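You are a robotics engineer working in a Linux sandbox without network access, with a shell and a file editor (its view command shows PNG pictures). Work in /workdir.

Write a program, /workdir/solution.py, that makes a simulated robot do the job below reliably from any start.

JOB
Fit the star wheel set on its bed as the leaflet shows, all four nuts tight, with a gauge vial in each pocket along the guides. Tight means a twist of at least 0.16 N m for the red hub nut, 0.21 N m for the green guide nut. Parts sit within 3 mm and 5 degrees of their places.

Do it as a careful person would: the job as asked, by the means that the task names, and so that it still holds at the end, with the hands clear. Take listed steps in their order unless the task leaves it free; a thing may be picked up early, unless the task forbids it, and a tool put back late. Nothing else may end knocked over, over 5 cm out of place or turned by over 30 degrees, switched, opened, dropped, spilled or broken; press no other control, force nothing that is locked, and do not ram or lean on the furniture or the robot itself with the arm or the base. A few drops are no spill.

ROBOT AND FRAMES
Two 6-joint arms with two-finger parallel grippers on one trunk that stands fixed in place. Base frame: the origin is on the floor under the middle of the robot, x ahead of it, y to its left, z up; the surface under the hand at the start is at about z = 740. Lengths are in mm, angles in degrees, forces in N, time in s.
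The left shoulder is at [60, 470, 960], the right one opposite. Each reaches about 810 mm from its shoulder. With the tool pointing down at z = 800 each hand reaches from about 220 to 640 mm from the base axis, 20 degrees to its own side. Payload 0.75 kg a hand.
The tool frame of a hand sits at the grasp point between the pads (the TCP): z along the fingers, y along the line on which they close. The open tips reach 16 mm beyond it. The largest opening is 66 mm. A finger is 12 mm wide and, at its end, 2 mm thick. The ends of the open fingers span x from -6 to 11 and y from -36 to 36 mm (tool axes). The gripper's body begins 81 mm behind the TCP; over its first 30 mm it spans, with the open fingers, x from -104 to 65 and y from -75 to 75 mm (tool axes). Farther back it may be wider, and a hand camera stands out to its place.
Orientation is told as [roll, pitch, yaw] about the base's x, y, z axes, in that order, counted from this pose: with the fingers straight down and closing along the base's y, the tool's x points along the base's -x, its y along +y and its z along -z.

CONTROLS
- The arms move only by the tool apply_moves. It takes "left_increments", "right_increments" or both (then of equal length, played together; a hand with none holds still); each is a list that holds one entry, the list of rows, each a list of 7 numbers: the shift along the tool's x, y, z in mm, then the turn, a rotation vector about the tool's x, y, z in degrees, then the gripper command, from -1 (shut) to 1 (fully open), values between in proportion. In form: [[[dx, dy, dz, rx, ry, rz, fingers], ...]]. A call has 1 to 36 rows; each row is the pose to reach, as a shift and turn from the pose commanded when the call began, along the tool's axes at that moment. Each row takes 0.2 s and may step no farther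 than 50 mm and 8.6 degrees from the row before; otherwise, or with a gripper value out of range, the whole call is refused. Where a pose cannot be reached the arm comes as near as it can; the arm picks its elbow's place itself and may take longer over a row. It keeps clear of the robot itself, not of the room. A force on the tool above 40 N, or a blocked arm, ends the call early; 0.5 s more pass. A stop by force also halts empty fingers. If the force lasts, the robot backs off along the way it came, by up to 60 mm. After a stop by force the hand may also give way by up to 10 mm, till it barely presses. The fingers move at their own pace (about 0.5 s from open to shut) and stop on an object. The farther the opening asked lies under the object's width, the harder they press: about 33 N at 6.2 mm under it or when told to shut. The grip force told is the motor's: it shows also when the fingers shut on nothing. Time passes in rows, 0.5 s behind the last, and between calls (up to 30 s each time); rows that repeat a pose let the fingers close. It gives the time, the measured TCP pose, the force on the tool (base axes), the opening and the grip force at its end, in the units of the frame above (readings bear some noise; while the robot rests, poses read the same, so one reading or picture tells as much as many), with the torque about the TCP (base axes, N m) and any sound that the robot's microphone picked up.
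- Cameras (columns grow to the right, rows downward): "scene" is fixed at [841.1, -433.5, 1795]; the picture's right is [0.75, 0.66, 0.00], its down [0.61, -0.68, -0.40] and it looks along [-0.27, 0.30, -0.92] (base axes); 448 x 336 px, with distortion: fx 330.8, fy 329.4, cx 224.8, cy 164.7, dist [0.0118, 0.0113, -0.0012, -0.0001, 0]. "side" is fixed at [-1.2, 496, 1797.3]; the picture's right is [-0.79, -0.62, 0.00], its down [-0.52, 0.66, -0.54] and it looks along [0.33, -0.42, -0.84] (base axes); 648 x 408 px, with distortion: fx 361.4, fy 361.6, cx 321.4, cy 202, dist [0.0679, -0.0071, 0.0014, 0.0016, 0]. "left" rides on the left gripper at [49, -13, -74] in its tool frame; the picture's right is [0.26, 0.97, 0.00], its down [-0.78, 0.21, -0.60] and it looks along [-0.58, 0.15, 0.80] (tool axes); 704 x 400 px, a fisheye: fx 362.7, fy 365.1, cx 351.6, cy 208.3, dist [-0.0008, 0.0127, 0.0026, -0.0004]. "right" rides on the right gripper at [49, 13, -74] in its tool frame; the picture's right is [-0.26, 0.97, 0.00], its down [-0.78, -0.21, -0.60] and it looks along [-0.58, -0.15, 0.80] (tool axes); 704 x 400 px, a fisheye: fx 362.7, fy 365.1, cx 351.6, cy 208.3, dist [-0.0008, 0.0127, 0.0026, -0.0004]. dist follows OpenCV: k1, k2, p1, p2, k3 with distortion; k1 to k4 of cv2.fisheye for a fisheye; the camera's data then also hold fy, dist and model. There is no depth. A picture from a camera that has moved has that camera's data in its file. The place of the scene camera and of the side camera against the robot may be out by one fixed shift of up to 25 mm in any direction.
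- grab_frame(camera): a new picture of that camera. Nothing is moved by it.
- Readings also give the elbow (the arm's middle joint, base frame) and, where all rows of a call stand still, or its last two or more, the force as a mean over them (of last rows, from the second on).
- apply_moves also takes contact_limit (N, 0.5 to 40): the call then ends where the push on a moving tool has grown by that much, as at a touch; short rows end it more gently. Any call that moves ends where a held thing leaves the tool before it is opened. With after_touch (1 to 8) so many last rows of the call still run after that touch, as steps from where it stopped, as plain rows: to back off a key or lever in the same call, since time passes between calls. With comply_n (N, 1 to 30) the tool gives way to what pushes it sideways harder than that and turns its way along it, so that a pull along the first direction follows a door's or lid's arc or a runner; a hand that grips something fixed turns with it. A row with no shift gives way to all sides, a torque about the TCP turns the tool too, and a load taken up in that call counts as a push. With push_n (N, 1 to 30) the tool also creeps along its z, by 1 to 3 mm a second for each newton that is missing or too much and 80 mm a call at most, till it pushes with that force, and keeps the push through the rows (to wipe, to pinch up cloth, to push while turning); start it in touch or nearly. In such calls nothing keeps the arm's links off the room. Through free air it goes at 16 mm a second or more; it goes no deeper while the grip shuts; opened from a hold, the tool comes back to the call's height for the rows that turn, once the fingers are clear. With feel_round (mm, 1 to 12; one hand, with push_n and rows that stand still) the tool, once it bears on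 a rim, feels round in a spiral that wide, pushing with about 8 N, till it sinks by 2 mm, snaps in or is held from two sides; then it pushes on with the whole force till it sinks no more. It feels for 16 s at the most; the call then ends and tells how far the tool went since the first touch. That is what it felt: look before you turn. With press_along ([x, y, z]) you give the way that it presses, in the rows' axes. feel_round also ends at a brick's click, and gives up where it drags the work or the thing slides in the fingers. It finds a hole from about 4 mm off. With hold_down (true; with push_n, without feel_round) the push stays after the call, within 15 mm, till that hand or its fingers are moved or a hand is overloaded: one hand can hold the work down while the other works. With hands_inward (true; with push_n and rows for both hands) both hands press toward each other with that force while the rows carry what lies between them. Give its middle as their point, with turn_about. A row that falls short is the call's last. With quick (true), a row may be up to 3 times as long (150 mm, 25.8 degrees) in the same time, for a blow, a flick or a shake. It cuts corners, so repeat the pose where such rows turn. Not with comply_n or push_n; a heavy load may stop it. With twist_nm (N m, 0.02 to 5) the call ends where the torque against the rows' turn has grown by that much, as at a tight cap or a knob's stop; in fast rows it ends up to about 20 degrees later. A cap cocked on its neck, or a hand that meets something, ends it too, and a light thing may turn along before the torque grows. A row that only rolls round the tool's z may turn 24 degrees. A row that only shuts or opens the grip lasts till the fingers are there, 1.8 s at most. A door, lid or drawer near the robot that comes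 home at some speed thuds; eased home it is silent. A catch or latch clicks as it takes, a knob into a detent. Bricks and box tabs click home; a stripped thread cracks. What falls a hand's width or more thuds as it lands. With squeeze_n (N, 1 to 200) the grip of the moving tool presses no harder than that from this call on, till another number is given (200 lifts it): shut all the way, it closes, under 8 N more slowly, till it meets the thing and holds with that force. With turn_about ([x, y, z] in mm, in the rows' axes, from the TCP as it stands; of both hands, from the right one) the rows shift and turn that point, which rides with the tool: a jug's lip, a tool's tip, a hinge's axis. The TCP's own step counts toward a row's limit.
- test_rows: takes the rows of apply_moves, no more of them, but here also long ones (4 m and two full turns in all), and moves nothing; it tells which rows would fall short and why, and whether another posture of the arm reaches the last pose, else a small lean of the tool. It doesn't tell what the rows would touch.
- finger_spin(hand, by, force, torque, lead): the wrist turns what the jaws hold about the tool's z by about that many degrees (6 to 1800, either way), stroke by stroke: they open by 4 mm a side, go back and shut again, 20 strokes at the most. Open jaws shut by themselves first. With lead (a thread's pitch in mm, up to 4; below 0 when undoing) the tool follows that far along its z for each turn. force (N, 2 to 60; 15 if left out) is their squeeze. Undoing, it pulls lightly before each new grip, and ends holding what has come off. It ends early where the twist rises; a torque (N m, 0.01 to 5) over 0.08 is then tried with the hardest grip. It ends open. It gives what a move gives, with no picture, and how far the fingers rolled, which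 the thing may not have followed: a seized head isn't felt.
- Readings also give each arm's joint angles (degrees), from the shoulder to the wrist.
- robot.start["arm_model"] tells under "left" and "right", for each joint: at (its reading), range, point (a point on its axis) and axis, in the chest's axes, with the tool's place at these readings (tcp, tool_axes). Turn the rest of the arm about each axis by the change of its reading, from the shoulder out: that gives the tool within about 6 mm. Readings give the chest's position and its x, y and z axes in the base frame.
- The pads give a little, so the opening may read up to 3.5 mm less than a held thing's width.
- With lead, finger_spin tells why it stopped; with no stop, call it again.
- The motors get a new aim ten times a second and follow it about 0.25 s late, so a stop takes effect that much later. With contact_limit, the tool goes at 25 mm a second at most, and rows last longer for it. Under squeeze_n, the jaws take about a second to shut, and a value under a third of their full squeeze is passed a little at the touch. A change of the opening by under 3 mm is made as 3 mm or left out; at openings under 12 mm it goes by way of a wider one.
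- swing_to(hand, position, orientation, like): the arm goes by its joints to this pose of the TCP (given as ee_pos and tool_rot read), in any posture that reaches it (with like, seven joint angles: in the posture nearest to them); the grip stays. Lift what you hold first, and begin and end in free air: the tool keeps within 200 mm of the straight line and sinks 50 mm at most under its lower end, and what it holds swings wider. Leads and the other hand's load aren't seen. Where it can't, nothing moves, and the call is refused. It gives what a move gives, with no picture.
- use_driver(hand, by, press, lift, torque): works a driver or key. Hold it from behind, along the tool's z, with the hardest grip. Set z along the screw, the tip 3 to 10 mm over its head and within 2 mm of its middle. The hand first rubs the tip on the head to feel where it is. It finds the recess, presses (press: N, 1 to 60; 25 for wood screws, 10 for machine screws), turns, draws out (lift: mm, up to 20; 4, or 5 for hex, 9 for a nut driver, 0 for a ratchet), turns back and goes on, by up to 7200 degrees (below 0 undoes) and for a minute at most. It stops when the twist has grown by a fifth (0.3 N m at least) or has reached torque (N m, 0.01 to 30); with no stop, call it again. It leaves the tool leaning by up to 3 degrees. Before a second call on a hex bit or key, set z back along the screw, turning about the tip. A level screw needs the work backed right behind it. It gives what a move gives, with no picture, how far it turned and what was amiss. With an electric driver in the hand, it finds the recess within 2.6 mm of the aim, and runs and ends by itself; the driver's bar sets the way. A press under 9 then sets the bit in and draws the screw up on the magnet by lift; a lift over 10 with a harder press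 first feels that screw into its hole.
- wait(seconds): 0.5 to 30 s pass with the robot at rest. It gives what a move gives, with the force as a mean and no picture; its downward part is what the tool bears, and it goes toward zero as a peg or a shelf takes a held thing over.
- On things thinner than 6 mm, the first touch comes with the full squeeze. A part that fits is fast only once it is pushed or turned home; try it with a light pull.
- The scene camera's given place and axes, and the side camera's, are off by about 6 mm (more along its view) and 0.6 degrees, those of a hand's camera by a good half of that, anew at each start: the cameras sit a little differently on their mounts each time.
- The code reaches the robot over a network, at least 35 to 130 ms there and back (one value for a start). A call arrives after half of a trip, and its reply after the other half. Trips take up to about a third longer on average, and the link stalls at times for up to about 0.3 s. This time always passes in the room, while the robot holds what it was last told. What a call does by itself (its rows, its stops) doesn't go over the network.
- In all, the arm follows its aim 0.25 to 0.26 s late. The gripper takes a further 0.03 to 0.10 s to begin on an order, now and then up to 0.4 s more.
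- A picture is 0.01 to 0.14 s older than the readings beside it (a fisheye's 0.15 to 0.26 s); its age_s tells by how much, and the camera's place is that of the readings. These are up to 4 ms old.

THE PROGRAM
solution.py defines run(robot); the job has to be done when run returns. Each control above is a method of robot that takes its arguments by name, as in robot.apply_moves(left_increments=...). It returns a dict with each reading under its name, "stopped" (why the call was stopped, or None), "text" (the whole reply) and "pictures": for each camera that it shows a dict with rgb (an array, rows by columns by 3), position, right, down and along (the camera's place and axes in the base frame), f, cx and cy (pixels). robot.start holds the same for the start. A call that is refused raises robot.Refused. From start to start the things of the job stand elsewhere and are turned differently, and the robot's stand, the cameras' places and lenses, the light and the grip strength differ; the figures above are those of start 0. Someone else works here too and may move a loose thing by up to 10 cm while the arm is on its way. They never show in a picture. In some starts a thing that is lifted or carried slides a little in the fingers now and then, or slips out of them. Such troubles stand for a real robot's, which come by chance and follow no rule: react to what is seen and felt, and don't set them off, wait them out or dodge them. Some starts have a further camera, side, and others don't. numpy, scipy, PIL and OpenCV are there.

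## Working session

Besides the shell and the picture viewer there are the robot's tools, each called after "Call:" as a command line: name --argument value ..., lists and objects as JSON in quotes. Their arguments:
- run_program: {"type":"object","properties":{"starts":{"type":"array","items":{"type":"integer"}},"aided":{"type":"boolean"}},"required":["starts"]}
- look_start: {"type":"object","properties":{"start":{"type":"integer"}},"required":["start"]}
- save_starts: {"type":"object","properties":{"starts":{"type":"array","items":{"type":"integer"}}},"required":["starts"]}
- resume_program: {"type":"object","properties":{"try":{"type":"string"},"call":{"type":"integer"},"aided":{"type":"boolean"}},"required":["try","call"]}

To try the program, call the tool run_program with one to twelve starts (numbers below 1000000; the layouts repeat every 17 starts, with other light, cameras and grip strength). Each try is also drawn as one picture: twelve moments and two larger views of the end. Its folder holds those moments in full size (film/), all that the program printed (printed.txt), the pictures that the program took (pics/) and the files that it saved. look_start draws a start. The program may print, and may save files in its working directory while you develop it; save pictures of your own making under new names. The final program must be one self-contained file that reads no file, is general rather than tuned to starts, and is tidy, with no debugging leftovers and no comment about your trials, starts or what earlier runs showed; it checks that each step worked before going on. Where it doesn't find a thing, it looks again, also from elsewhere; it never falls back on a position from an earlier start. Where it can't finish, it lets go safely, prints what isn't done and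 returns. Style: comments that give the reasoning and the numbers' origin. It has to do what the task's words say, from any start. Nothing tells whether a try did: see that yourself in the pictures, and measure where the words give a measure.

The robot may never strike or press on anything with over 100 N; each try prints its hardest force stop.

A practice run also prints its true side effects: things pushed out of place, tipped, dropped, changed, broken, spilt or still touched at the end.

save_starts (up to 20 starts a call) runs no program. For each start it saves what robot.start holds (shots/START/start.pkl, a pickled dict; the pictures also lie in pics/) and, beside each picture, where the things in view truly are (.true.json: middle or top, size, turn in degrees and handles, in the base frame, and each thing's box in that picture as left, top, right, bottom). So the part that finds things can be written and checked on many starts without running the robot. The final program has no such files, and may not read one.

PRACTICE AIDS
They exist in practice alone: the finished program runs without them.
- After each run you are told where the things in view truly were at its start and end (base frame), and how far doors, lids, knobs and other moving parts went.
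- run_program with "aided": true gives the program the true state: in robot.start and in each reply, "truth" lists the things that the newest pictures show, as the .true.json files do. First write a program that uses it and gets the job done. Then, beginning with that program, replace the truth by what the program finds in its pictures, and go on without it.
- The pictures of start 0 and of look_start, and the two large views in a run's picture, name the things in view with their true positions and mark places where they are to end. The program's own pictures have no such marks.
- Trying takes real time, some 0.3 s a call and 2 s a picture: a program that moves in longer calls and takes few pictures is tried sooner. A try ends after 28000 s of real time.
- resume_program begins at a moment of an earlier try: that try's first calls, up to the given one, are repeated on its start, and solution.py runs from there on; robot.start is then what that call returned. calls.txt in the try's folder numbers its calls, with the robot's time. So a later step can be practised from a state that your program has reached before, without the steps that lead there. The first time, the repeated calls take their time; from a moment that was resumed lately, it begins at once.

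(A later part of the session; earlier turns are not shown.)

View /workdir/view/sheet.png

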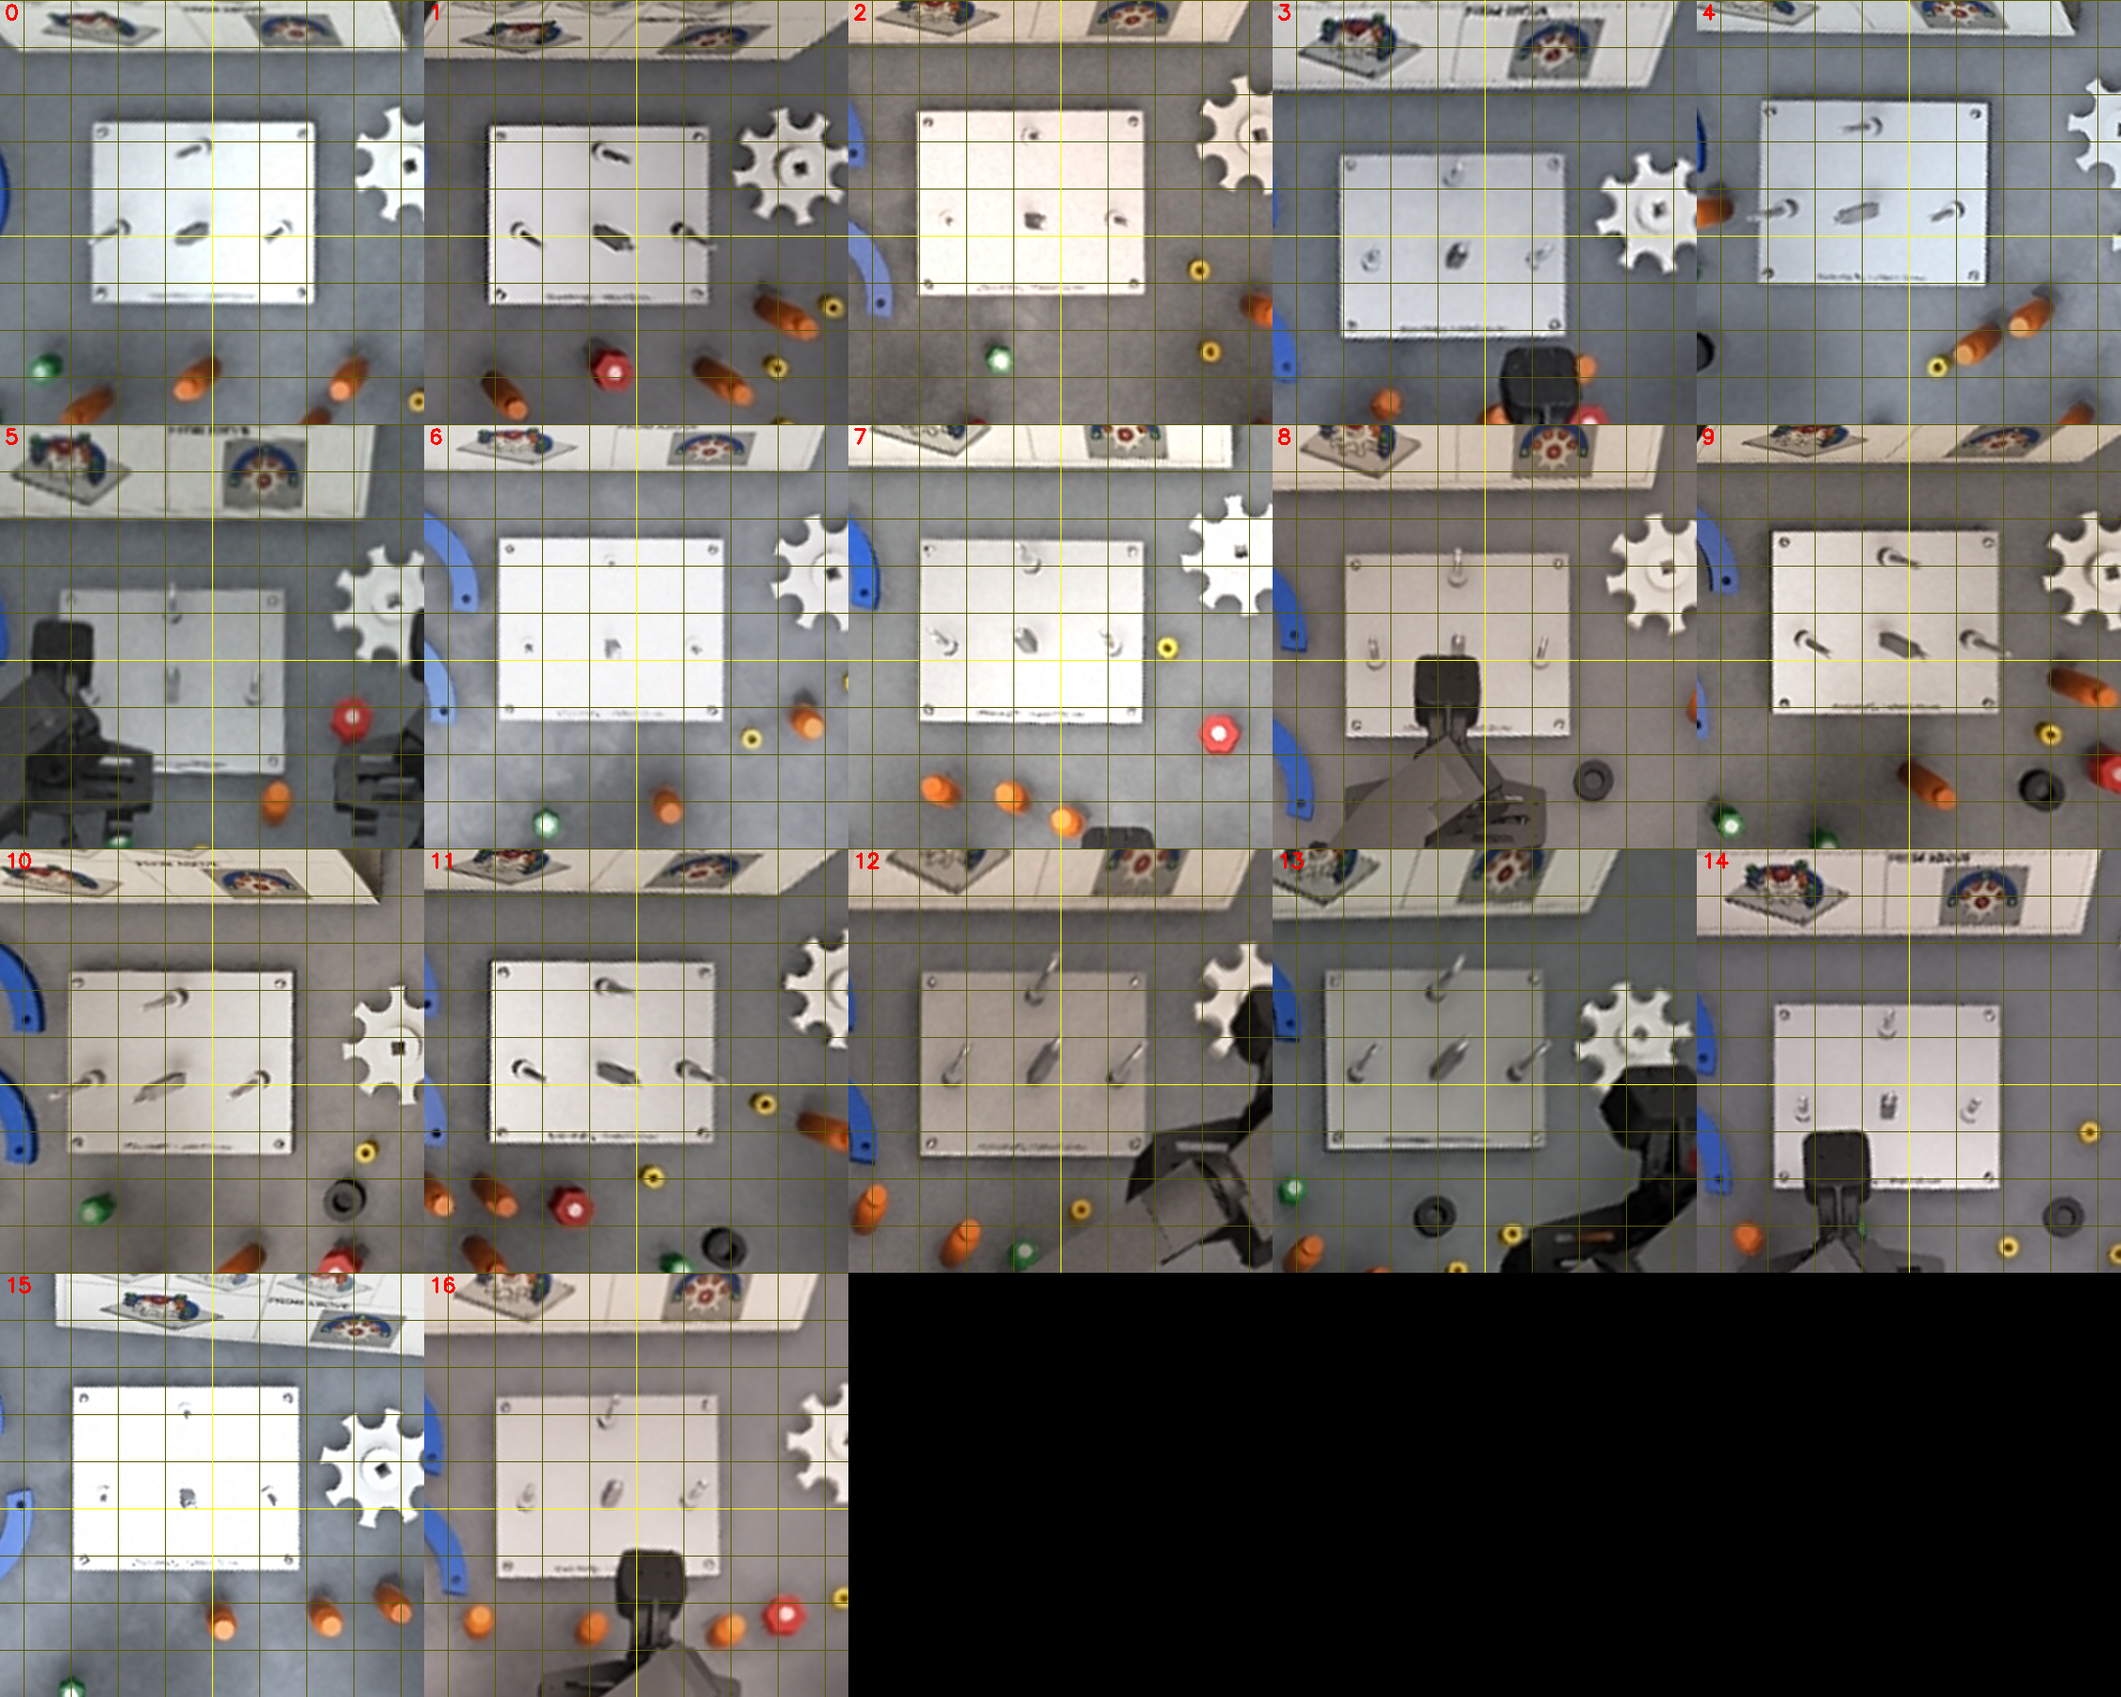

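```bash
cd /workdir && cat > solution.py <<'E'
import numpy as np, cv2, pickle, time
from scipy.spatial.transform import Rotation as Rot
R0=np.diag([-1.,1,-1])
def rot(rpy): return Rot.from_euler('xyz',rpy,degrees=True).as_matrix()@R0
def show(r):
    print(r['text']); print('keys',list(r.keys()), 'pics',list(r.get('pictures',{}).keys())); 
def run(robot):
    s=robot.start
    t=time.time()
    r=robot.swing_to(hand='right',position=[350,-350,1050],orientation=[0,0,0]); print(time.time()-t)
    r=robot.apply_moves(left_increments=[[[0,0,0,0,-4*i,0,1] for i in range(1,4)]]); show(r); print(time.time()-t)
    for p,o in (([600,100,1000],[0,-25,-10]),([680,130,1000],[0,-40,-15]),([720,120,960],[0,-50,-20]),([700,80,900],[0,-45,-30]),([690,50,900],[0,-55,-35]),([580,60,880],[0,-30,-35])):
        try:
            r=robot.swing_to(hand='left',position=p,orientation=o); print(r['text'])
            r=robot.grab_frame(camera='left'); print(time.time()-t)
        except robot.Refused as e: print('refused',e)
    r=robot.grab_frame(camera='scene')
    r=robot.swing_to(hand='right',position=[470,-200,900],orientation=[0,-40,70]); print(time.time()-t)
    r=robot.grab_frame(camera='right')
E
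```

```text
(no output)
```

Call:
run_program --starts '[0]'

```text
start 0: the program ran to its end; ended at 8 s after 13 calls; force stops 0; side effects: none; picture: runs/004_start0/film.png
truly, at the start (base frame, mm): shaft collar middle [287.0, -154.0, 746.0], turned 94.0 degrees; star wheel middle [683.0, -195.0, 751.0], turned -70.0 degrees; curved guide middle [414.0, 450.0, 745.0], turned -73.0 degrees; star wheel middle [649.0, -406.0, 751.0], turned 135.0 degrees; curved guide middle [684.0, 322.0, 745.0], turned -122.0 degrees; post spacer middle [333.0, -308.0, 746.0], turned -112.0 degrees; post spacer middle [429.0, -203.0, 746.0], turned -170.0 degrees; post spacer middle [556.0, -228.0, 746.0], turned -33.0 degrees; gauge vial middle [427.0, 144.0, 771.0], turned 156.0 degrees; gauge vial middle [460.0, 27.0, 771.0], turned 142.0 degrees; gauge vial middle [404.0, -92.0, 771.0], turned -32.0 degrees; gauge vial middle [460.0, -133.0, 771.0], turned 108.0 degrees; red hub nut middle [516.0, -287.0, 753.0], turned -178.0 degrees; green guide nut middle [465.0, 196.0, 753.0], turned -85.0 degrees; green guide nut middle [503.0, 301.0, 753.0], turned 154.0 degrees; green guide nut middle [407.0, 260.0, 753.0], turned 110.0 degrees
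truly, at the end (base frame, mm): shaft collar middle [287.0, -154.0, 746.0], turned 94.0 degrees; star wheel middle [683.0, -195.0, 751.0], turned -70.0 degrees; curved guide middle [414.0, 450.0, 745.0], turned -73.0 degrees; star wheel middle [649.0, -406.0, 751.0], turned 135.0 degrees; curved guide middle [684.0, 322.0, 745.0], turned -122.0 degrees; post spacer middle [333.0, -308.0, 746.0], turned -112.0 degrees; post spacer middle [429.0, -203.0, 746.0], turned -170.0 degrees; post spacer middle [556.0, -228.0, 746.0], turned -33.0 degrees; gauge vial middle [427.0, 144.0, 771.0], turned 156.0 degrees; gauge vial middle [460.0, 27.0, 771.0], turned 142.0 degrees; gauge vial middle [404.0, -92.0, 771.0], turned -32.0 degrees; gauge vial middle [460.0, -133.0, 771.0], turned 108.0 degrees; red hub nut middle [516.0, -287.0, 753.0], turned -178.0 degrees; green guide nut middle [465.0, 196.0, 753.0], turned -85.0 degrees; green guide nut middle [503.0, 301.0, 753.0], turned 154.0 degrees; green guide nut middle [407.0, 260.0, 753.0], turned 110.0 degrees
 0.0, 74.9, -9.6, 82.4, 57.4]
left_elbow: [141.9, 343.0, 1225.9]
right_ee_pos: [351.4, -348.5, 1041.0]
right_tool_rot: [-0.7, 1.7, 0.1]
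right_wrist_force: [3.7, 2.3, 1.9]
right_torque: [-0.03, 0.1, -0.01]
right_width: 65.9
right_gripper_force: 0.1
right_joint angles: [22.6, -6.9, 0.0, 101.5, 0.0, 87.2, 22.5]
right_elbow: [81.1, -461.0, 1265.2]
left joints allow a turn about the tool's z of: [230.0, -110.0]
chest position: [0.0, 0.0, 960.1]
chest axes: [[1.0, 0.0, 0.0], [0.0, 1.0, 0.0], [0.0, 0.0, 1.0]]
keys ['stopped', 'text', 't', 'left_ee_pos', 'left_tool_rot', 'left_wrist_force', 'left_torque', 'left_width', 'left_gripper_force', 'left_joint angles', 'left_elbow', 'right_ee_pos', 'right_tool_rot', 'right_wrist_force', 'right_torque', 'right_width', 'right_gripper_force', 'right_joint angles', 'right_elbow', "left joints allow a turn about the tool's z of", 'chest position', 'chest axes', 'pictures'] pics []
1.027968168258667
refused it found no way there; nothing moved
refused it found no way there; nothing moved
refused it found no way there; nothing moved
refused it found no way there; nothing moved
t: 4.7
left_ee_pos: [686.1, 51.2, 885.0]
left_tool_rot: [-0.1, -52.9, -34.9]
left_wrist_force: [-8.8, 5.2, 0.9]
left_torque: [0.14, 0.09, -0.03]
left_width: 65.9
left_gripper_force: 0.1
left_joint angles: [33.4, 64.1, 0.0, 32.0, 2.6, 31.1, -3.2]
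left_elbow: [307.2, 307.0, 1036.9]
right_ee_pos: [351.3, -348.7, 1040.9]
right_tool_rot: [-0.7, 1.7, 0.0]
right_wrist_force: [3.1, 2.4, 0.6]
right_torque: [-0.08, 0.03, 0.0]
right_width: 65.9
right_gripper_force: 0.0
right_joint angles: [22.6, -6.9, 0.0, 101.6, 0.0, 87.1, 22.5]
right_elbow: [81.1, -461.0, 1265.2]
chest position: [0.0, 0.0, 960.1]
chest axes: [[1.0, 0.0, 0.0], [0.0, 1.0, 0.0], [0.0, 0.0, 1.0]]
3.0731279850006104
t: 6.0
left_ee_pos: [578.1, 62.8, 845.2]
left_tool_rot: [0.1, -27.3, -35.0]
left_wrist_force: [7.1, -5.0, -1.8]
left_torque: [-0.07, -0.06, -0.01]
left_width: 65.9
left_gripper_force: 0.1
left_joint angles: [38.7, 53.1, 0.0, 50.4, -2.3, 49.3, 4.7]
left_elbow: [275.1, 298.1, 1092.8]
right_ee_pos: [351.1, -348.8, 1040.8]
right_tool_rot: [-0.7, 1.7, 0.0]
right_wrist_force: [3.5, 1.2, 1.1]
right_torque: [-0.04, 0.06, -0.02]
right_width: 65.9
right_gripper_force: 0.2
right_joint angles: [22.6, -7.0, 0.0, 101.7, 0.0, 87.1, 22.5]
right_elbow: [81.1, -461.0, 1265.2]
chest position: [0.0, 0.0, 960.1]
chest axes: [[1.0, 0.0, 0.0], [0.0, 1.0, 0.0], [0.0, 0.0, 1.0]]
4.6377294063568115
5.943440198898315
```

```bash
cd /workdir && ls -R runs/004_start0; cat runs/004_start0/calls.txt
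```

```text
runs/004_start0:
calls.txt
film
film.png
pics
printed.txt
solution.py

runs/004_start0/film:
00_0s.png
01_0s.png
02_6s.png
03_6s.png
04_6s.png
05_6s.png
06_6s.png
07_6s.png
08_6s.png
09_6s.png
10_8s.png
11_8s.png

runs/004_start0/pics:
000_left.json
000_left.png
000_right.json
000_right.png
000_scene.json
000_scene.png
000_side.json
000_side.png
008_left.json
008_left.png
011_left.json
011_left.png
012_scene.json
012_scene.png
014_right.json
014_right.png
1 1.3 s swing_to
2 2.5 s apply_moves
3 4.7 s swing_to
4 4.8 s grab_frame
5 6.0 s swing_to
6 6.1 s grab_frame
7 6.2 s grab_frame
8 8.4 s swing_to
9 8.4 s grab_frame
```

View /workdir/runs/004_start0/film.png

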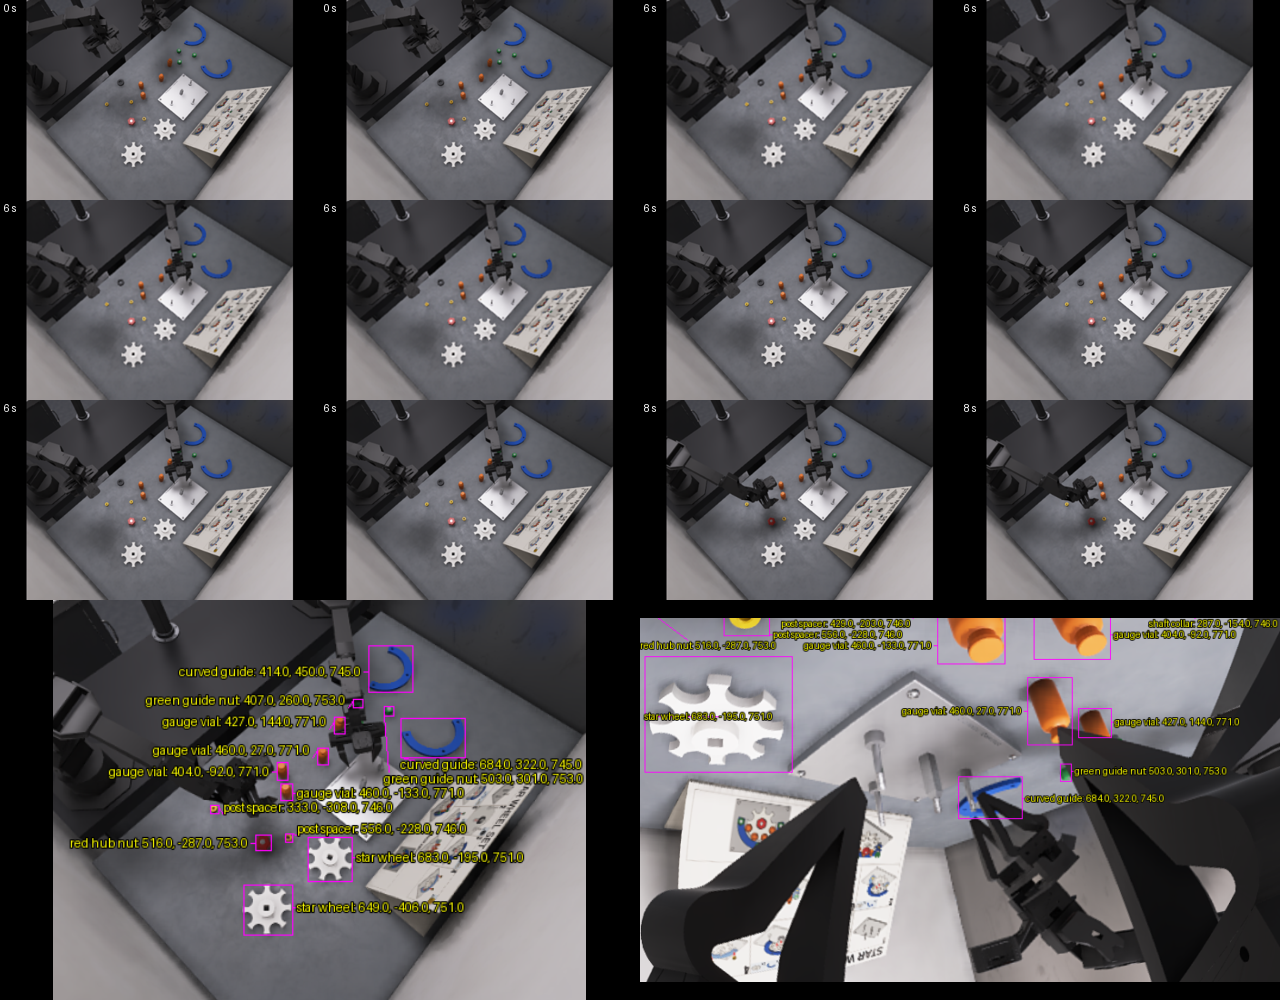

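```bash
cd /workdir && cat > tools/v.py <<'E'
import sys,cv2,numpy as np
# usage: v.py out scale cols files...  (hand pictures are turned upright)
out,sc,cols=sys.argv[1],float(sys.argv[2]),int(sys.argv[3])
ims=[]
for f in sys.argv[4:]:
    crop=None
    if '@' in f: f,c=f.split('@'); crop=[int(x) for x in c.split(',')]
    im=cv2.imread(f)
    if im.shape[:2]==(400,704): im=im[::-1,::-1]
    if crop: im=im[crop[1]:crop[3],crop[0]:crop[2]]
    im=cv2.resize(im,None,fx=sc,fy=sc,interpolation=cv2.INTER_CUBIC).copy()
    cv2.putText(im,f.split('/')[-1],(5,15),0,0.5,(0,255,255),1)
    ims.append(im)
h=max(i.shape[0] for i in ims); w=max(i.shape[1] for i in ims)
ims=[cv2.copyMakeBorder(i,0,h-i.shape[0],0,w-i.shape[1],0) for i in ims]
while len(ims)%cols: ims.append(ims[0]*0)
cv2.imwrite(out,np.vstack([np.hstack(ims[i:i+cols]) for i in range(0,len(ims),cols)]))
E
python3 tools/v.py view/a.png 2 1 runs/004_start0/pics/008_left.png runs/004_start0/pics/011_left.png
```

```text
(no output)
```

View /workdir/view/a.png

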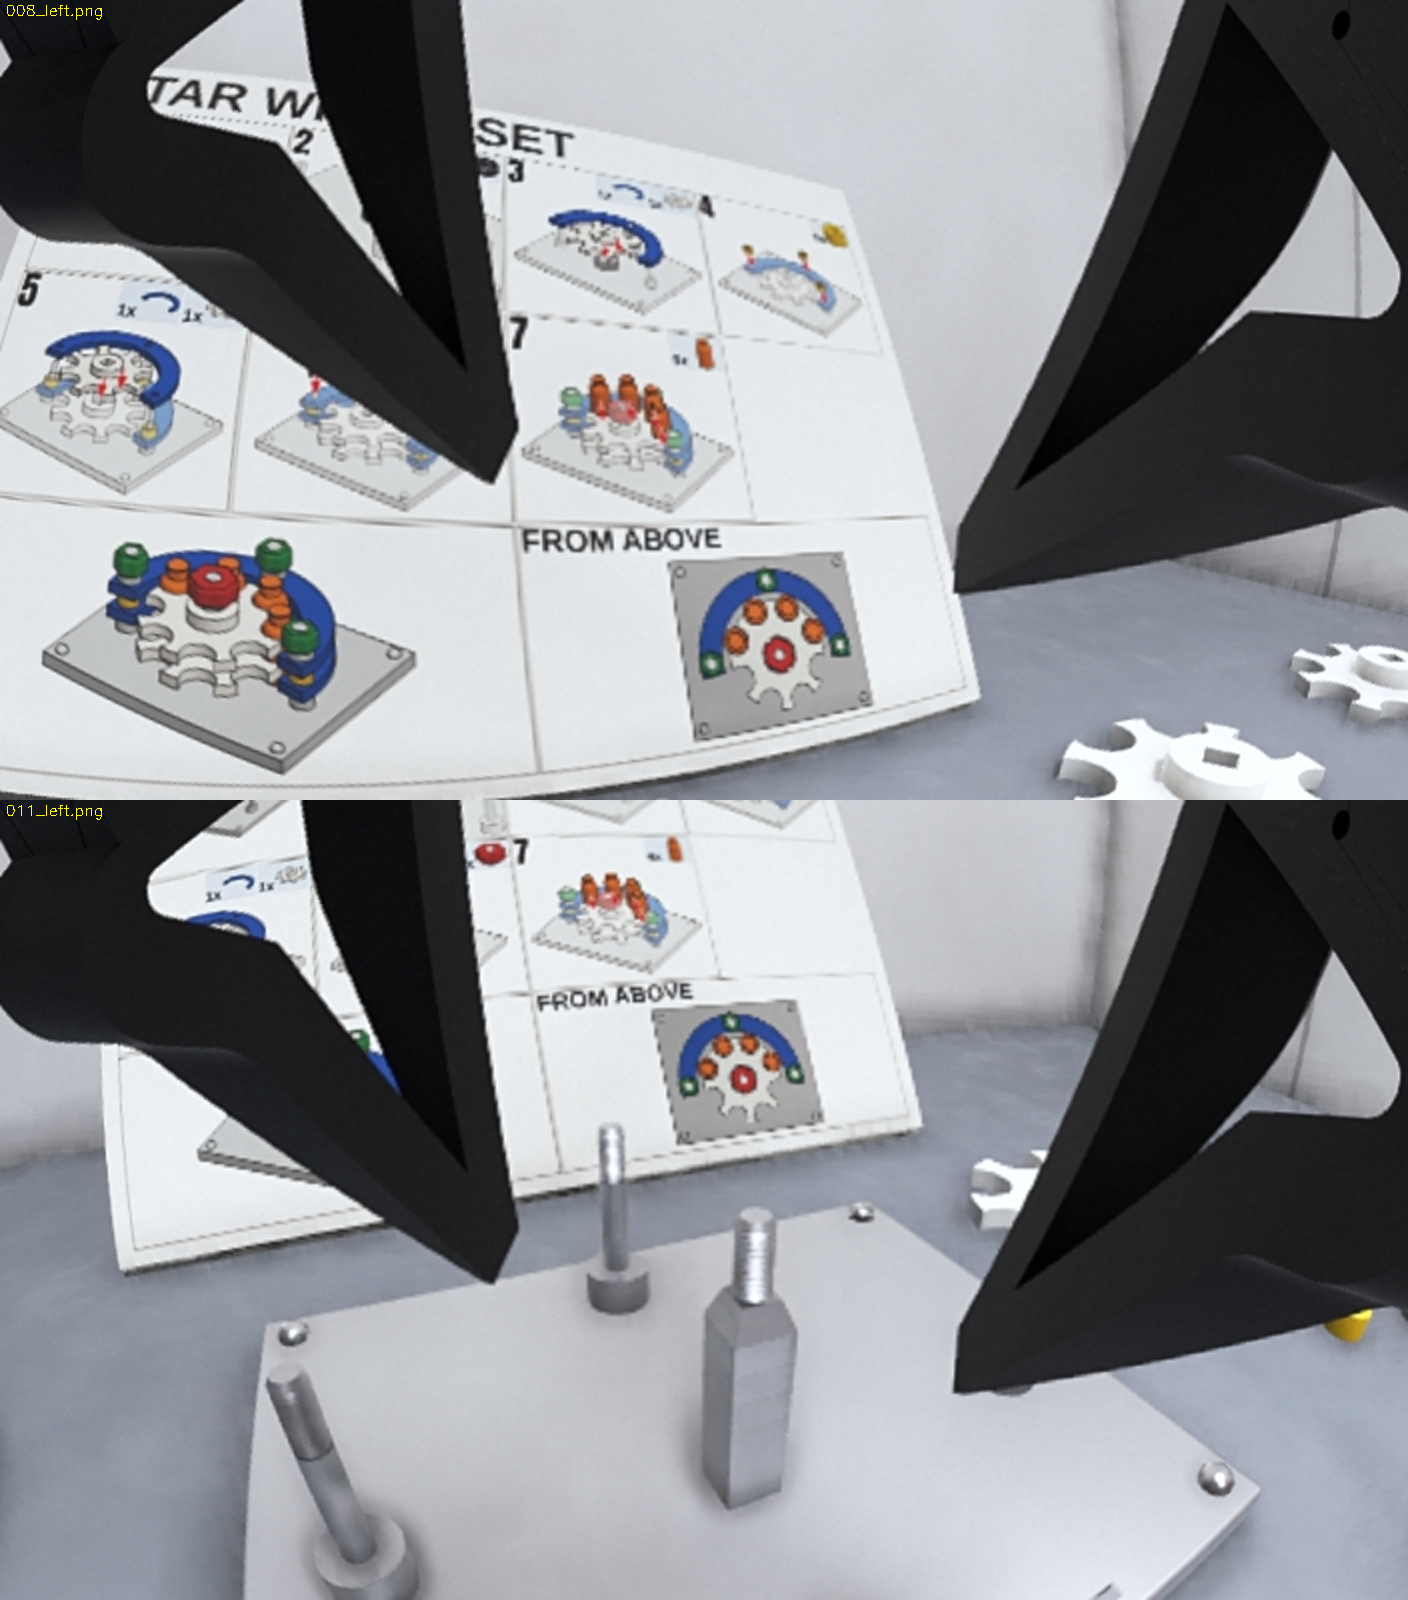

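```bash
cd /workdir && mkdir -p dev && cat > dev/base0.py <<'E'
import numpy as np, cv2, pickle, time
from scipy.spatial.transform import Rotation as Rot
np.set_printoptions(precision=1,suppress=True,linewidth=200)
R0=np.diag([-1.,1,-1])
def rot(rpy): return Rot.from_euler('xyz',rpy,degrees=True).as_matrix()@R0
def rpy(R): return Rot.from_matrix(R@R0).as_euler('xyz',degrees=True)
def rv(R): return Rot.from_matrix(R).as_rotvec(degrees=True)
def mat(v): return Rot.from_rotvec(v,degrees=True).as_matrix()
LOG=[]
class Arm:
    def __init__(s,robot,side):
        s.robot=robot; s.side=side; s.S=np.array([60,470 if side=='left' else -470,960.]); s.take(robot.start); s.cp,s.cR=s.p.copy(),s.R.copy(); s.g=1.
    def take(s,r):
        s.r=r; s.p=np.array(r[s.side+'_ee_pos']); s.R=rot(r[s.side+'_tool_rot']); s.q=np.array(r[s.side+'_joint angles']); s.f=np.array(r[s.side+'_wrist_force']); s.w=r[s.side+'_width']; s.tq=np.array(r[s.side+'_torque'])
    def say(s,m=''):
        print(f"{m:10s} t={s.r['t']:.1f} cmd",s.cp,rpy(s.cR),'err',s.p-s.cp,rv(s.R@s.cR.T),'f',s.f,'tq',np.round(s.tq*100),'w',s.w,'q',s.q,s.r['stopped'] or '')
    def lean(s,p,lean,turn=0,roll=0):
        d=np.array(p,float)-s.S
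        return rot([0,-lean,np.degrees(np.arctan2(d[1],d[0]))+turn])@mat([0,0,roll])
    def swing(s,p,R):
        s.take(s.robot.swing_to(hand=s.side,position=list(map(float,p)),orientation=rpy(R).tolist())); s.cp,s.cR=np.array(p,float),R
    def rows(s,poses,gs=None,**k):
        rows=[[*(s.cR.T@(p-s.cp)),*rv(s.cR.T@R),s.g if gs is None else gs[i]] for i,(p,R) in enumerate(poses)]
        s.take(s.robot.apply_moves(**{s.side+'_increments':[[list(map(float,r)) for r in rows]]},**k))
        s.cp,s.cR=poses[-1]
        if gs is not None: s.g=gs[-1]
    def go(s,p,R=None,step=20,hold=0,**k):
        p=np.array(p,float); R=s.cR if R is None else R
        if np.linalg.norm(p-200*R[:,2]-s.S)>605.5: print('OUT OF REACH',p,np.linalg.norm(p-200*R[:,2]-s.S))
        v=rv(s.cR.T@R); n=int(max(1,np.ceil(np.linalg.norm(p-s.cp)/step),np.ceil(np.linalg.norm(v)/6)))
        poses=[(s.cp+(p-s.cp)*i/n,s.cR@mat(v*i/n)) for i in range(1,n+1)]+[(p,R)]*hold
        for i in range(0,len(poses),36): s.rows(poses[i:i+36],**k)
    def grip(s,g,n=4,**k): s.rows([(s.cp,s.cR)]*n,[g]*n,**k)
    def wait(s,t): s.take(s.robot.wait(seconds=t))
    def pic(s,tag=''):
        r=s.robot.grab_frame(camera=s.side); s.take(r); p=r['pictures'][s.side]
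        LOG.append(dict(tag=tag,side=s.side,pic=p,p=s.p,R=s.R,q=s.q,w=s.w,cp=s.cp,cR=s.cR,truth=r.get('truth'))); return p
def save(): pickle.dump(LOG,open('log.pkl','wb'))
E
cat > dev/e1.py <<'E'
def run(robot):
    L,R=Arm(robot,'left'),Arm(robot,'right')
    R.go([350,-350,1050],rot([0,0,0])); R.say()
    p=[660,90,960]; L.go(p,L.lean(p,55,10)); L.say('go'); L.wait(1); L.say('wait'); L.wait(2); L.say('wait')
    L.pic('leaf')
    p=[700,130,1010]; L.go(p,L.lean(p,75,10),hold=2); L.say('go'); L.pic('leaf')
    p=[730,160,1040]; L.go(p,L.lean(p,80,5),hold=2); L.say('go'); L.pic('leaf')
    p=[730,160,970]; L.go(p,L.lean(p,70,5),hold=2); L.say('go'); L.pic('leaf')
    p=[700,70,1020]; L.go(p,L.lean(p,78,5),hold=2); L.say('go'); L.pic('leaf')
    for p,l,t in (([560,100,950],30,0),([600,60,900],35,0),([660,50,880],55,0),([600,120,880],22,0),([540,60,850],40,0),([520,120,830],50,10),([620,180,850],35,-40),([500,20,880],35,25)):
        L.go(p,L.lean(p,l,t),hold=2); L.say('go'); L.pic('bed')
    p=np.array([600,60,900.]); L.go(p,L.lean(p,40,0),hold=2); L.say('go')
    for ax in (2,0,1):
        for d in (1,1,1,1,2,2,4,-1,-1,-1,-1,-2,-2,-4,-4,4):
            e=np.zeros(3); e[ax]=d; L.go(L.cp+e); L.say(f'{ax} {d}')
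    for g in (0.5,0,-0.5,-1,1):
        L.grip(g); L.say(f'g {g}'); L.pic('grip')
    save()
E
cat dev/base0.py dev/e1.py > solution.py
```

```text
(no output)
```

Call:
run_program --starts '[0]'

```text
start 0: the program crashed; ended at 11 s after 5 calls; force stops 0; side effects: none; picture: runs/005_start0/film.png
truly, at the start (base frame, mm): shaft collar middle [287.0, -154.0, 746.0], turned 94.0 degrees; star wheel middle [683.0, -195.0, 751.0], turned -70.0 degrees; curved guide middle [414.0, 450.0, 745.0], turned -73.0 degrees; star wheel middle [649.0, -406.0, 751.0], turned 135.0 degrees; curved guide middle [684.0, 322.0, 745.0], turned -122.0 degrees; post spacer middle [333.0, -308.0, 746.0], turned -112.0 degrees; post spacer middle [429.0, -203.0, 746.0], turned -170.0 degrees; post spacer middle [556.0, -228.0, 746.0], turned -33.0 degrees; gauge vial middle [427.0, 144.0, 771.0], turned 156.0 degrees; gauge vial middle [460.0, 27.0, 771.0], turned 142.0 degrees; gauge vial middle [404.0, -92.0, 771.0], turned -32.0 degrees; gauge vial middle [460.0, -133.0, 771.0], turned 108.0 degrees; red hub nut middle [516.0, -287.0, 753.0], turned -178.0 degrees; green guide nut middle [465.0, 196.0, 753.0], turned -85.0 degrees; green guide nut middle [503.0, 301.0, 753.0], turned 154.0 degrees; green guide nut middle [407.0, 260.0, 753.0], turned 110.0 degrees
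truly, at the end (base frame, mm): shaft collar middle [287.0, -154.0, 746.0], turned 94.0 degrees; star wheel middle [683.0, -195.0, 751.0], turned -70.0 degrees; curved guide middle [414.0, 450.0, 745.0], turned -73.0 degrees; star wheel middle [649.0, -406.0, 751.0], turned 135.0 degrees; curved guide middle [684.0, 322.0, 745.0], turned -122.0 degrees; post spacer middle [333.0, -308.0, 746.0], turned -112.0 degrees; post spacer middle [429.0, -203.0, 746.0], turned -170.0 degrees; post spacer middle [556.0, -228.0, 746.0], turned -33.0 degrees; gauge vial middle [427.0, 144.0, 771.0], turned 156.0 degrees; gauge vial middle [460.0, 27.0, 771.0], turned 142.0 degrees; gauge vial middle [404.0, -92.0, 771.0], turned -32.0 degrees; gauge vial middle [460.0, -133.0, 771.0], turned 108.0 degrees; red hub nut middle [516.0, -287.0, 753.0], turned -178.0 degrees; green guide nut middle [465.0, 196.0, 753.0], turned -85.0 degrees; green guide nut middle [503.0, 301.0, 753.0], turned 154.0 degrees; green guide nut middle [407.0, 260.0, 753.0], turned 110.0 degrees
           t=2.6 cmd [ 350. -350. 1050.] [-0.  0.  0.] err [ 0.6  1.  -4.3] [-0.3  1.  -0.1] f [4.3 2.1 2.3] tq [-8.  9. -2.] w 65.9 q [ 22.5  -7.7   0.  101.5   0.1  87.3  22.6] 
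go         t=6.6 cmd [660.  90. 960.] [ -0.  -55.  -22.3] err [-3.1 -0.2  1.2] [-0.2  0.7  0.3] f [-4.9  3.6  0.4] tq [14.  7.  3.] w 65.9 q [ 35.4  44.7   0.   55.6 -22.8  28.   28.6] 
wait       t=8.2 cmd [660.  90. 960.] [ -0.  -55.  -22.3] err [-2.3 -0.6  1.9] [-0.4  0.6  0.1] f [-4.3  3.3 -0.2] tq [7. 7. 8.] w 65.9 q [ 35.4  44.8   0.   55.4 -22.7  27.8  28.4] 
wait       t=10.8 cmd [660.  90. 960.] [ -0.  -55.  -22.3] err [-1.5 -0.5  2.1] [-0.5  0.5  0. ] f [-1.3  1.5  0.8] tq [6. 9. 3.] w 65.9 q [ 35.3  44.9   0.   55.3 -22.7  27.6  28.4] 
Traceback (most recent call last):
  File "solution.py", line 43, in run
    L.pic('leaf')
    ~~~~~^^^^^^^^
  File "solution.py", line 36, in pic
    r=s.robot.grab_frame(camera=s.side); s.take(r); p=r['pictures'][s.side]
                                         ~~~~~~^^^
  File "solution.py", line 14, in take
    s.r=r; s.p=np.array(r[s.side+'_ee_pos']); s.R=rot(r[s.side+'_tool_rot']); s.q=np.array(r[s.side+'_joint angles']); s.f=np.array(r[s.side+'_wrist_force']); s.w=r[s.side+'_width']; s.tq=np.array(r[s.side+'_torque'])
                        ~^^^^^^^^^^^^^^^^^^
KeyError: 'left_ee_pos'
```

```bash
cd /workdir && sed -i 's/r=s.robot.grab_frame(camera=s.side); s.take(r); p=/r=s.robot.grab_frame(camera=s.side); p=/' dev/base0.py && cat dev/base0.py dev/e1.py > solution.py
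```

```text
(no output)
```

Call:
run_program --starts '[0]' --aided true

```text
start 0: the program ran to its end; ended at 87 s after 88 calls; force stops 0; side effects: none; picture: runs/006_start0/film.png
truly, at the start (base frame, mm): shaft collar middle [287.0, -154.0, 746.0], turned 94.0 degrees; star wheel middle [683.0, -195.0, 751.0], turned -70.0 degrees; curved guide middle [414.0, 450.0, 745.0], turned -73.0 degrees; star wheel middle [649.0, -406.0, 751.0], turned 135.0 degrees; curved guide middle [684.0, 322.0, 745.0], turned -122.0 degrees; post spacer middle [333.0, -308.0, 746.0], turned -112.0 degrees; post spacer middle [429.0, -203.0, 746.0], turned -170.0 degrees; post spacer middle [556.0, -228.0, 746.0], turned -33.0 degrees; gauge vial middle [427.0, 144.0, 771.0], turned 156.0 degrees; gauge vial middle [460.0, 27.0, 771.0], turned 142.0 degrees; gauge vial middle [404.0, -92.0, 771.0], turned -32.0 degrees; gauge vial middle [460.0, -133.0, 771.0], turned 108.0 degrees; red hub nut middle [516.0, -287.0, 753.0], turned -178.0 degrees; green guide nut middle [465.0, 196.0, 753.0], turned -85.0 degrees; green guide nut middle [503.0, 301.0, 753.0], turned 154.0 degrees; green guide nut middle [407.0, 260.0, 753.0], turned 110.0 degrees
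truly, at the end (base frame, mm): shaft collar middle [287.0, -154.0, 746.0], turned 94.0 degrees; star wheel middle [683.0, -195.0, 751.0], turned -70.0 degrees; curved guide middle [414.0, 450.0, 745.0], turned -73.0 degrees; star wheel middle [649.0, -406.0, 751.0], turned 135.0 degrees; curved guide middle [684.0, 322.0, 745.0], turned -122.0 degrees; post spacer middle [333.0, -308.0, 746.0], turned -112.0 degrees; post spacer middle [429.0, -203.0, 746.0], turned -170.0 degrees; post spacer middle [556.0, -228.0, 746.0], turned -33.0 degrees; gauge vial middle [427.0, 144.0, 771.0], turned 156.0 degrees; gauge vial middle [460.0, 27.0, 771.0], turned 142.0 degrees; gauge vial middle [404.0, -92.0, 771.0], turned -32.0 degrees; gauge vial middle [460.0, -133.0, 771.0], turned 108.0 degrees; red hub nut middle [516.0, -287.0, 753.0], turned -178.0 degrees; green guide nut middle [465.0, 196.0, 753.0], turned -85.0 degrees; green guide nut middle [503.0, 301.0, 753.0], turned 154.0 degrees; green guide nut middle [407.0, 260.0, 753.0], turned 110.0 degrees
[ 2.6 -1.2 -0.1] tq [ 3.  6. -6.] w 65.9 q [  26.2   60.1    0.    36.1 -154.4  -52.   140.8] 
1 -1       t=73.4 cmd [600.  69. 900.] [  0.  -40.  -37.2] err [ 54.2  33.1 -27.7] [ -1.2   2.  -18.5] f [-3.8  2.2 -1.6] tq [-4. -4.  2.] w 65.9 q [  26.2   60.1    0.    36.  -154.5  -51.9  141.1] 
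1 -1       t=74.2 cmd [600.  68. 900.] [  0.  -40.  -37.2] err [ 54.   32.9 -26.3] [ -1.2   1.8 -18.5] f [-4.9  1.8 -0.4] tq [ -5. -10.   6.] w 65.9 q [  26.3   60.1    0.    35.8 -154.6  -51.9  141.3] 
1 -2       t=75.0 cmd [600.  66. 900.] [  0.  -40.  -37.2] err [ 54.   33.  -23.2] [ -1.3   1.6 -18.6] f [-5.7  2.3 -1.4] tq [ -6. -13.   2.] w 65.9 q [  26.5   60.     0.    35.4 -154.7  -52.   141.5] 
1 -2       t=75.8 cmd [600.  64. 900.] [  0.  -40.  -37.2] err [ 53.3  33.7 -22.8] [ -1.3   1.6 -18.6] f [-4.8  2.2 -0.9] tq [-6. -8.  6.] w 65.9 q [  26.6   60.     0.    35.4 -154.8  -52.   141.7] 
1 -4       t=76.8 cmd [600.  60. 900.] [  0.  -40.  -37.2] err [ 52.3  33.4 -19.1] [ -1.4   1.3 -18.6] f [-6.3  3.3 -0.7] tq [-4. -9.  6.] w 65.9 q [  27.    59.9    0.    34.9 -155.1  -52.1  142.3] 
1 -4       t=77.6 cmd [600.  56. 900.] [  0.  -40.  -37.2] err [ 51.5  32.7 -13.4] [ -1.5   0.9 -18.6] f [-6.9  2.9 -0.4] tq [-5. -5.  0.] w 65.9 q [  27.4   59.9    0.    34.1 -155.5  -52.3  143. ] 
1 4        t=78.4 cmd [600.  60. 900.] [  0.  -40.  -37.2] err [ 50.9  30.2 -17.4] [ -1.4   1.3 -18.7] f [ 3.6 -3.6  0.8] tq [ 6. 11. -4.] w 65.9 q [  27.4   60.     0.    34.5 -155.4  -52.3  142.7] 
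g 0.5      t=80.0 cmd [600.  60. 900.] [  0.  -40.  -37.2] err [ 50.1  30.5 -21.7] [ -1.4   1.5 -18.9] f [ 5.5 -3.2  0.5] tq [  8.  10. -10.] w 49.9 q [  27.3   60.     0.    35.2 -154.9  -51.9  142. ] 
g 0        t=81.7 cmd [600.  60. 900.] [  0.  -40.  -37.2] err [ 50.5  30.7 -21.3] [ -1.5   1.4 -18.9] f [ 5.8 -1.8  0.3] tq [ 3. 15. -7.] w 33.0 q [  27.3   60.     0.    35.2 -154.9  -51.8  142.1] 
g -0.5     t=83.4 cmd [600.  60. 900.] [  0.  -40.  -37.2] err [ 50.4  31.  -21.3] [ -1.5   1.4 -18.8] f [-2.2  1.3  0.4] tq [-1. -8.  3.] w 17.0 q [  27.2   60.     0.    35.2 -154.7  -51.8  142. ] 
g -1       t=85.1 cmd [600.  60. 900.] [  0.  -40.  -37.2] err [ 50.2  31.5 -23.1] [ -1.4   1.4 -19. ] f [-0.8  0.  -0.7] tq [0. 2. 4.] w 0.0 q [  27.2   60.     0.    35.5 -154.8  -51.7  141.8] 
g 1        t=87.0 cmd [600.  60. 900.] [  0.  -40.  -37.2] err [ 50.6  31.  -19.9] [ -1.5   1.4 -18.8] f [ 2.  -0.7  0. ] tq [ 3. 15. -4.] w 65.9 q [  27.2   60.     0.    35.  -154.8  -52.   142.1]
```

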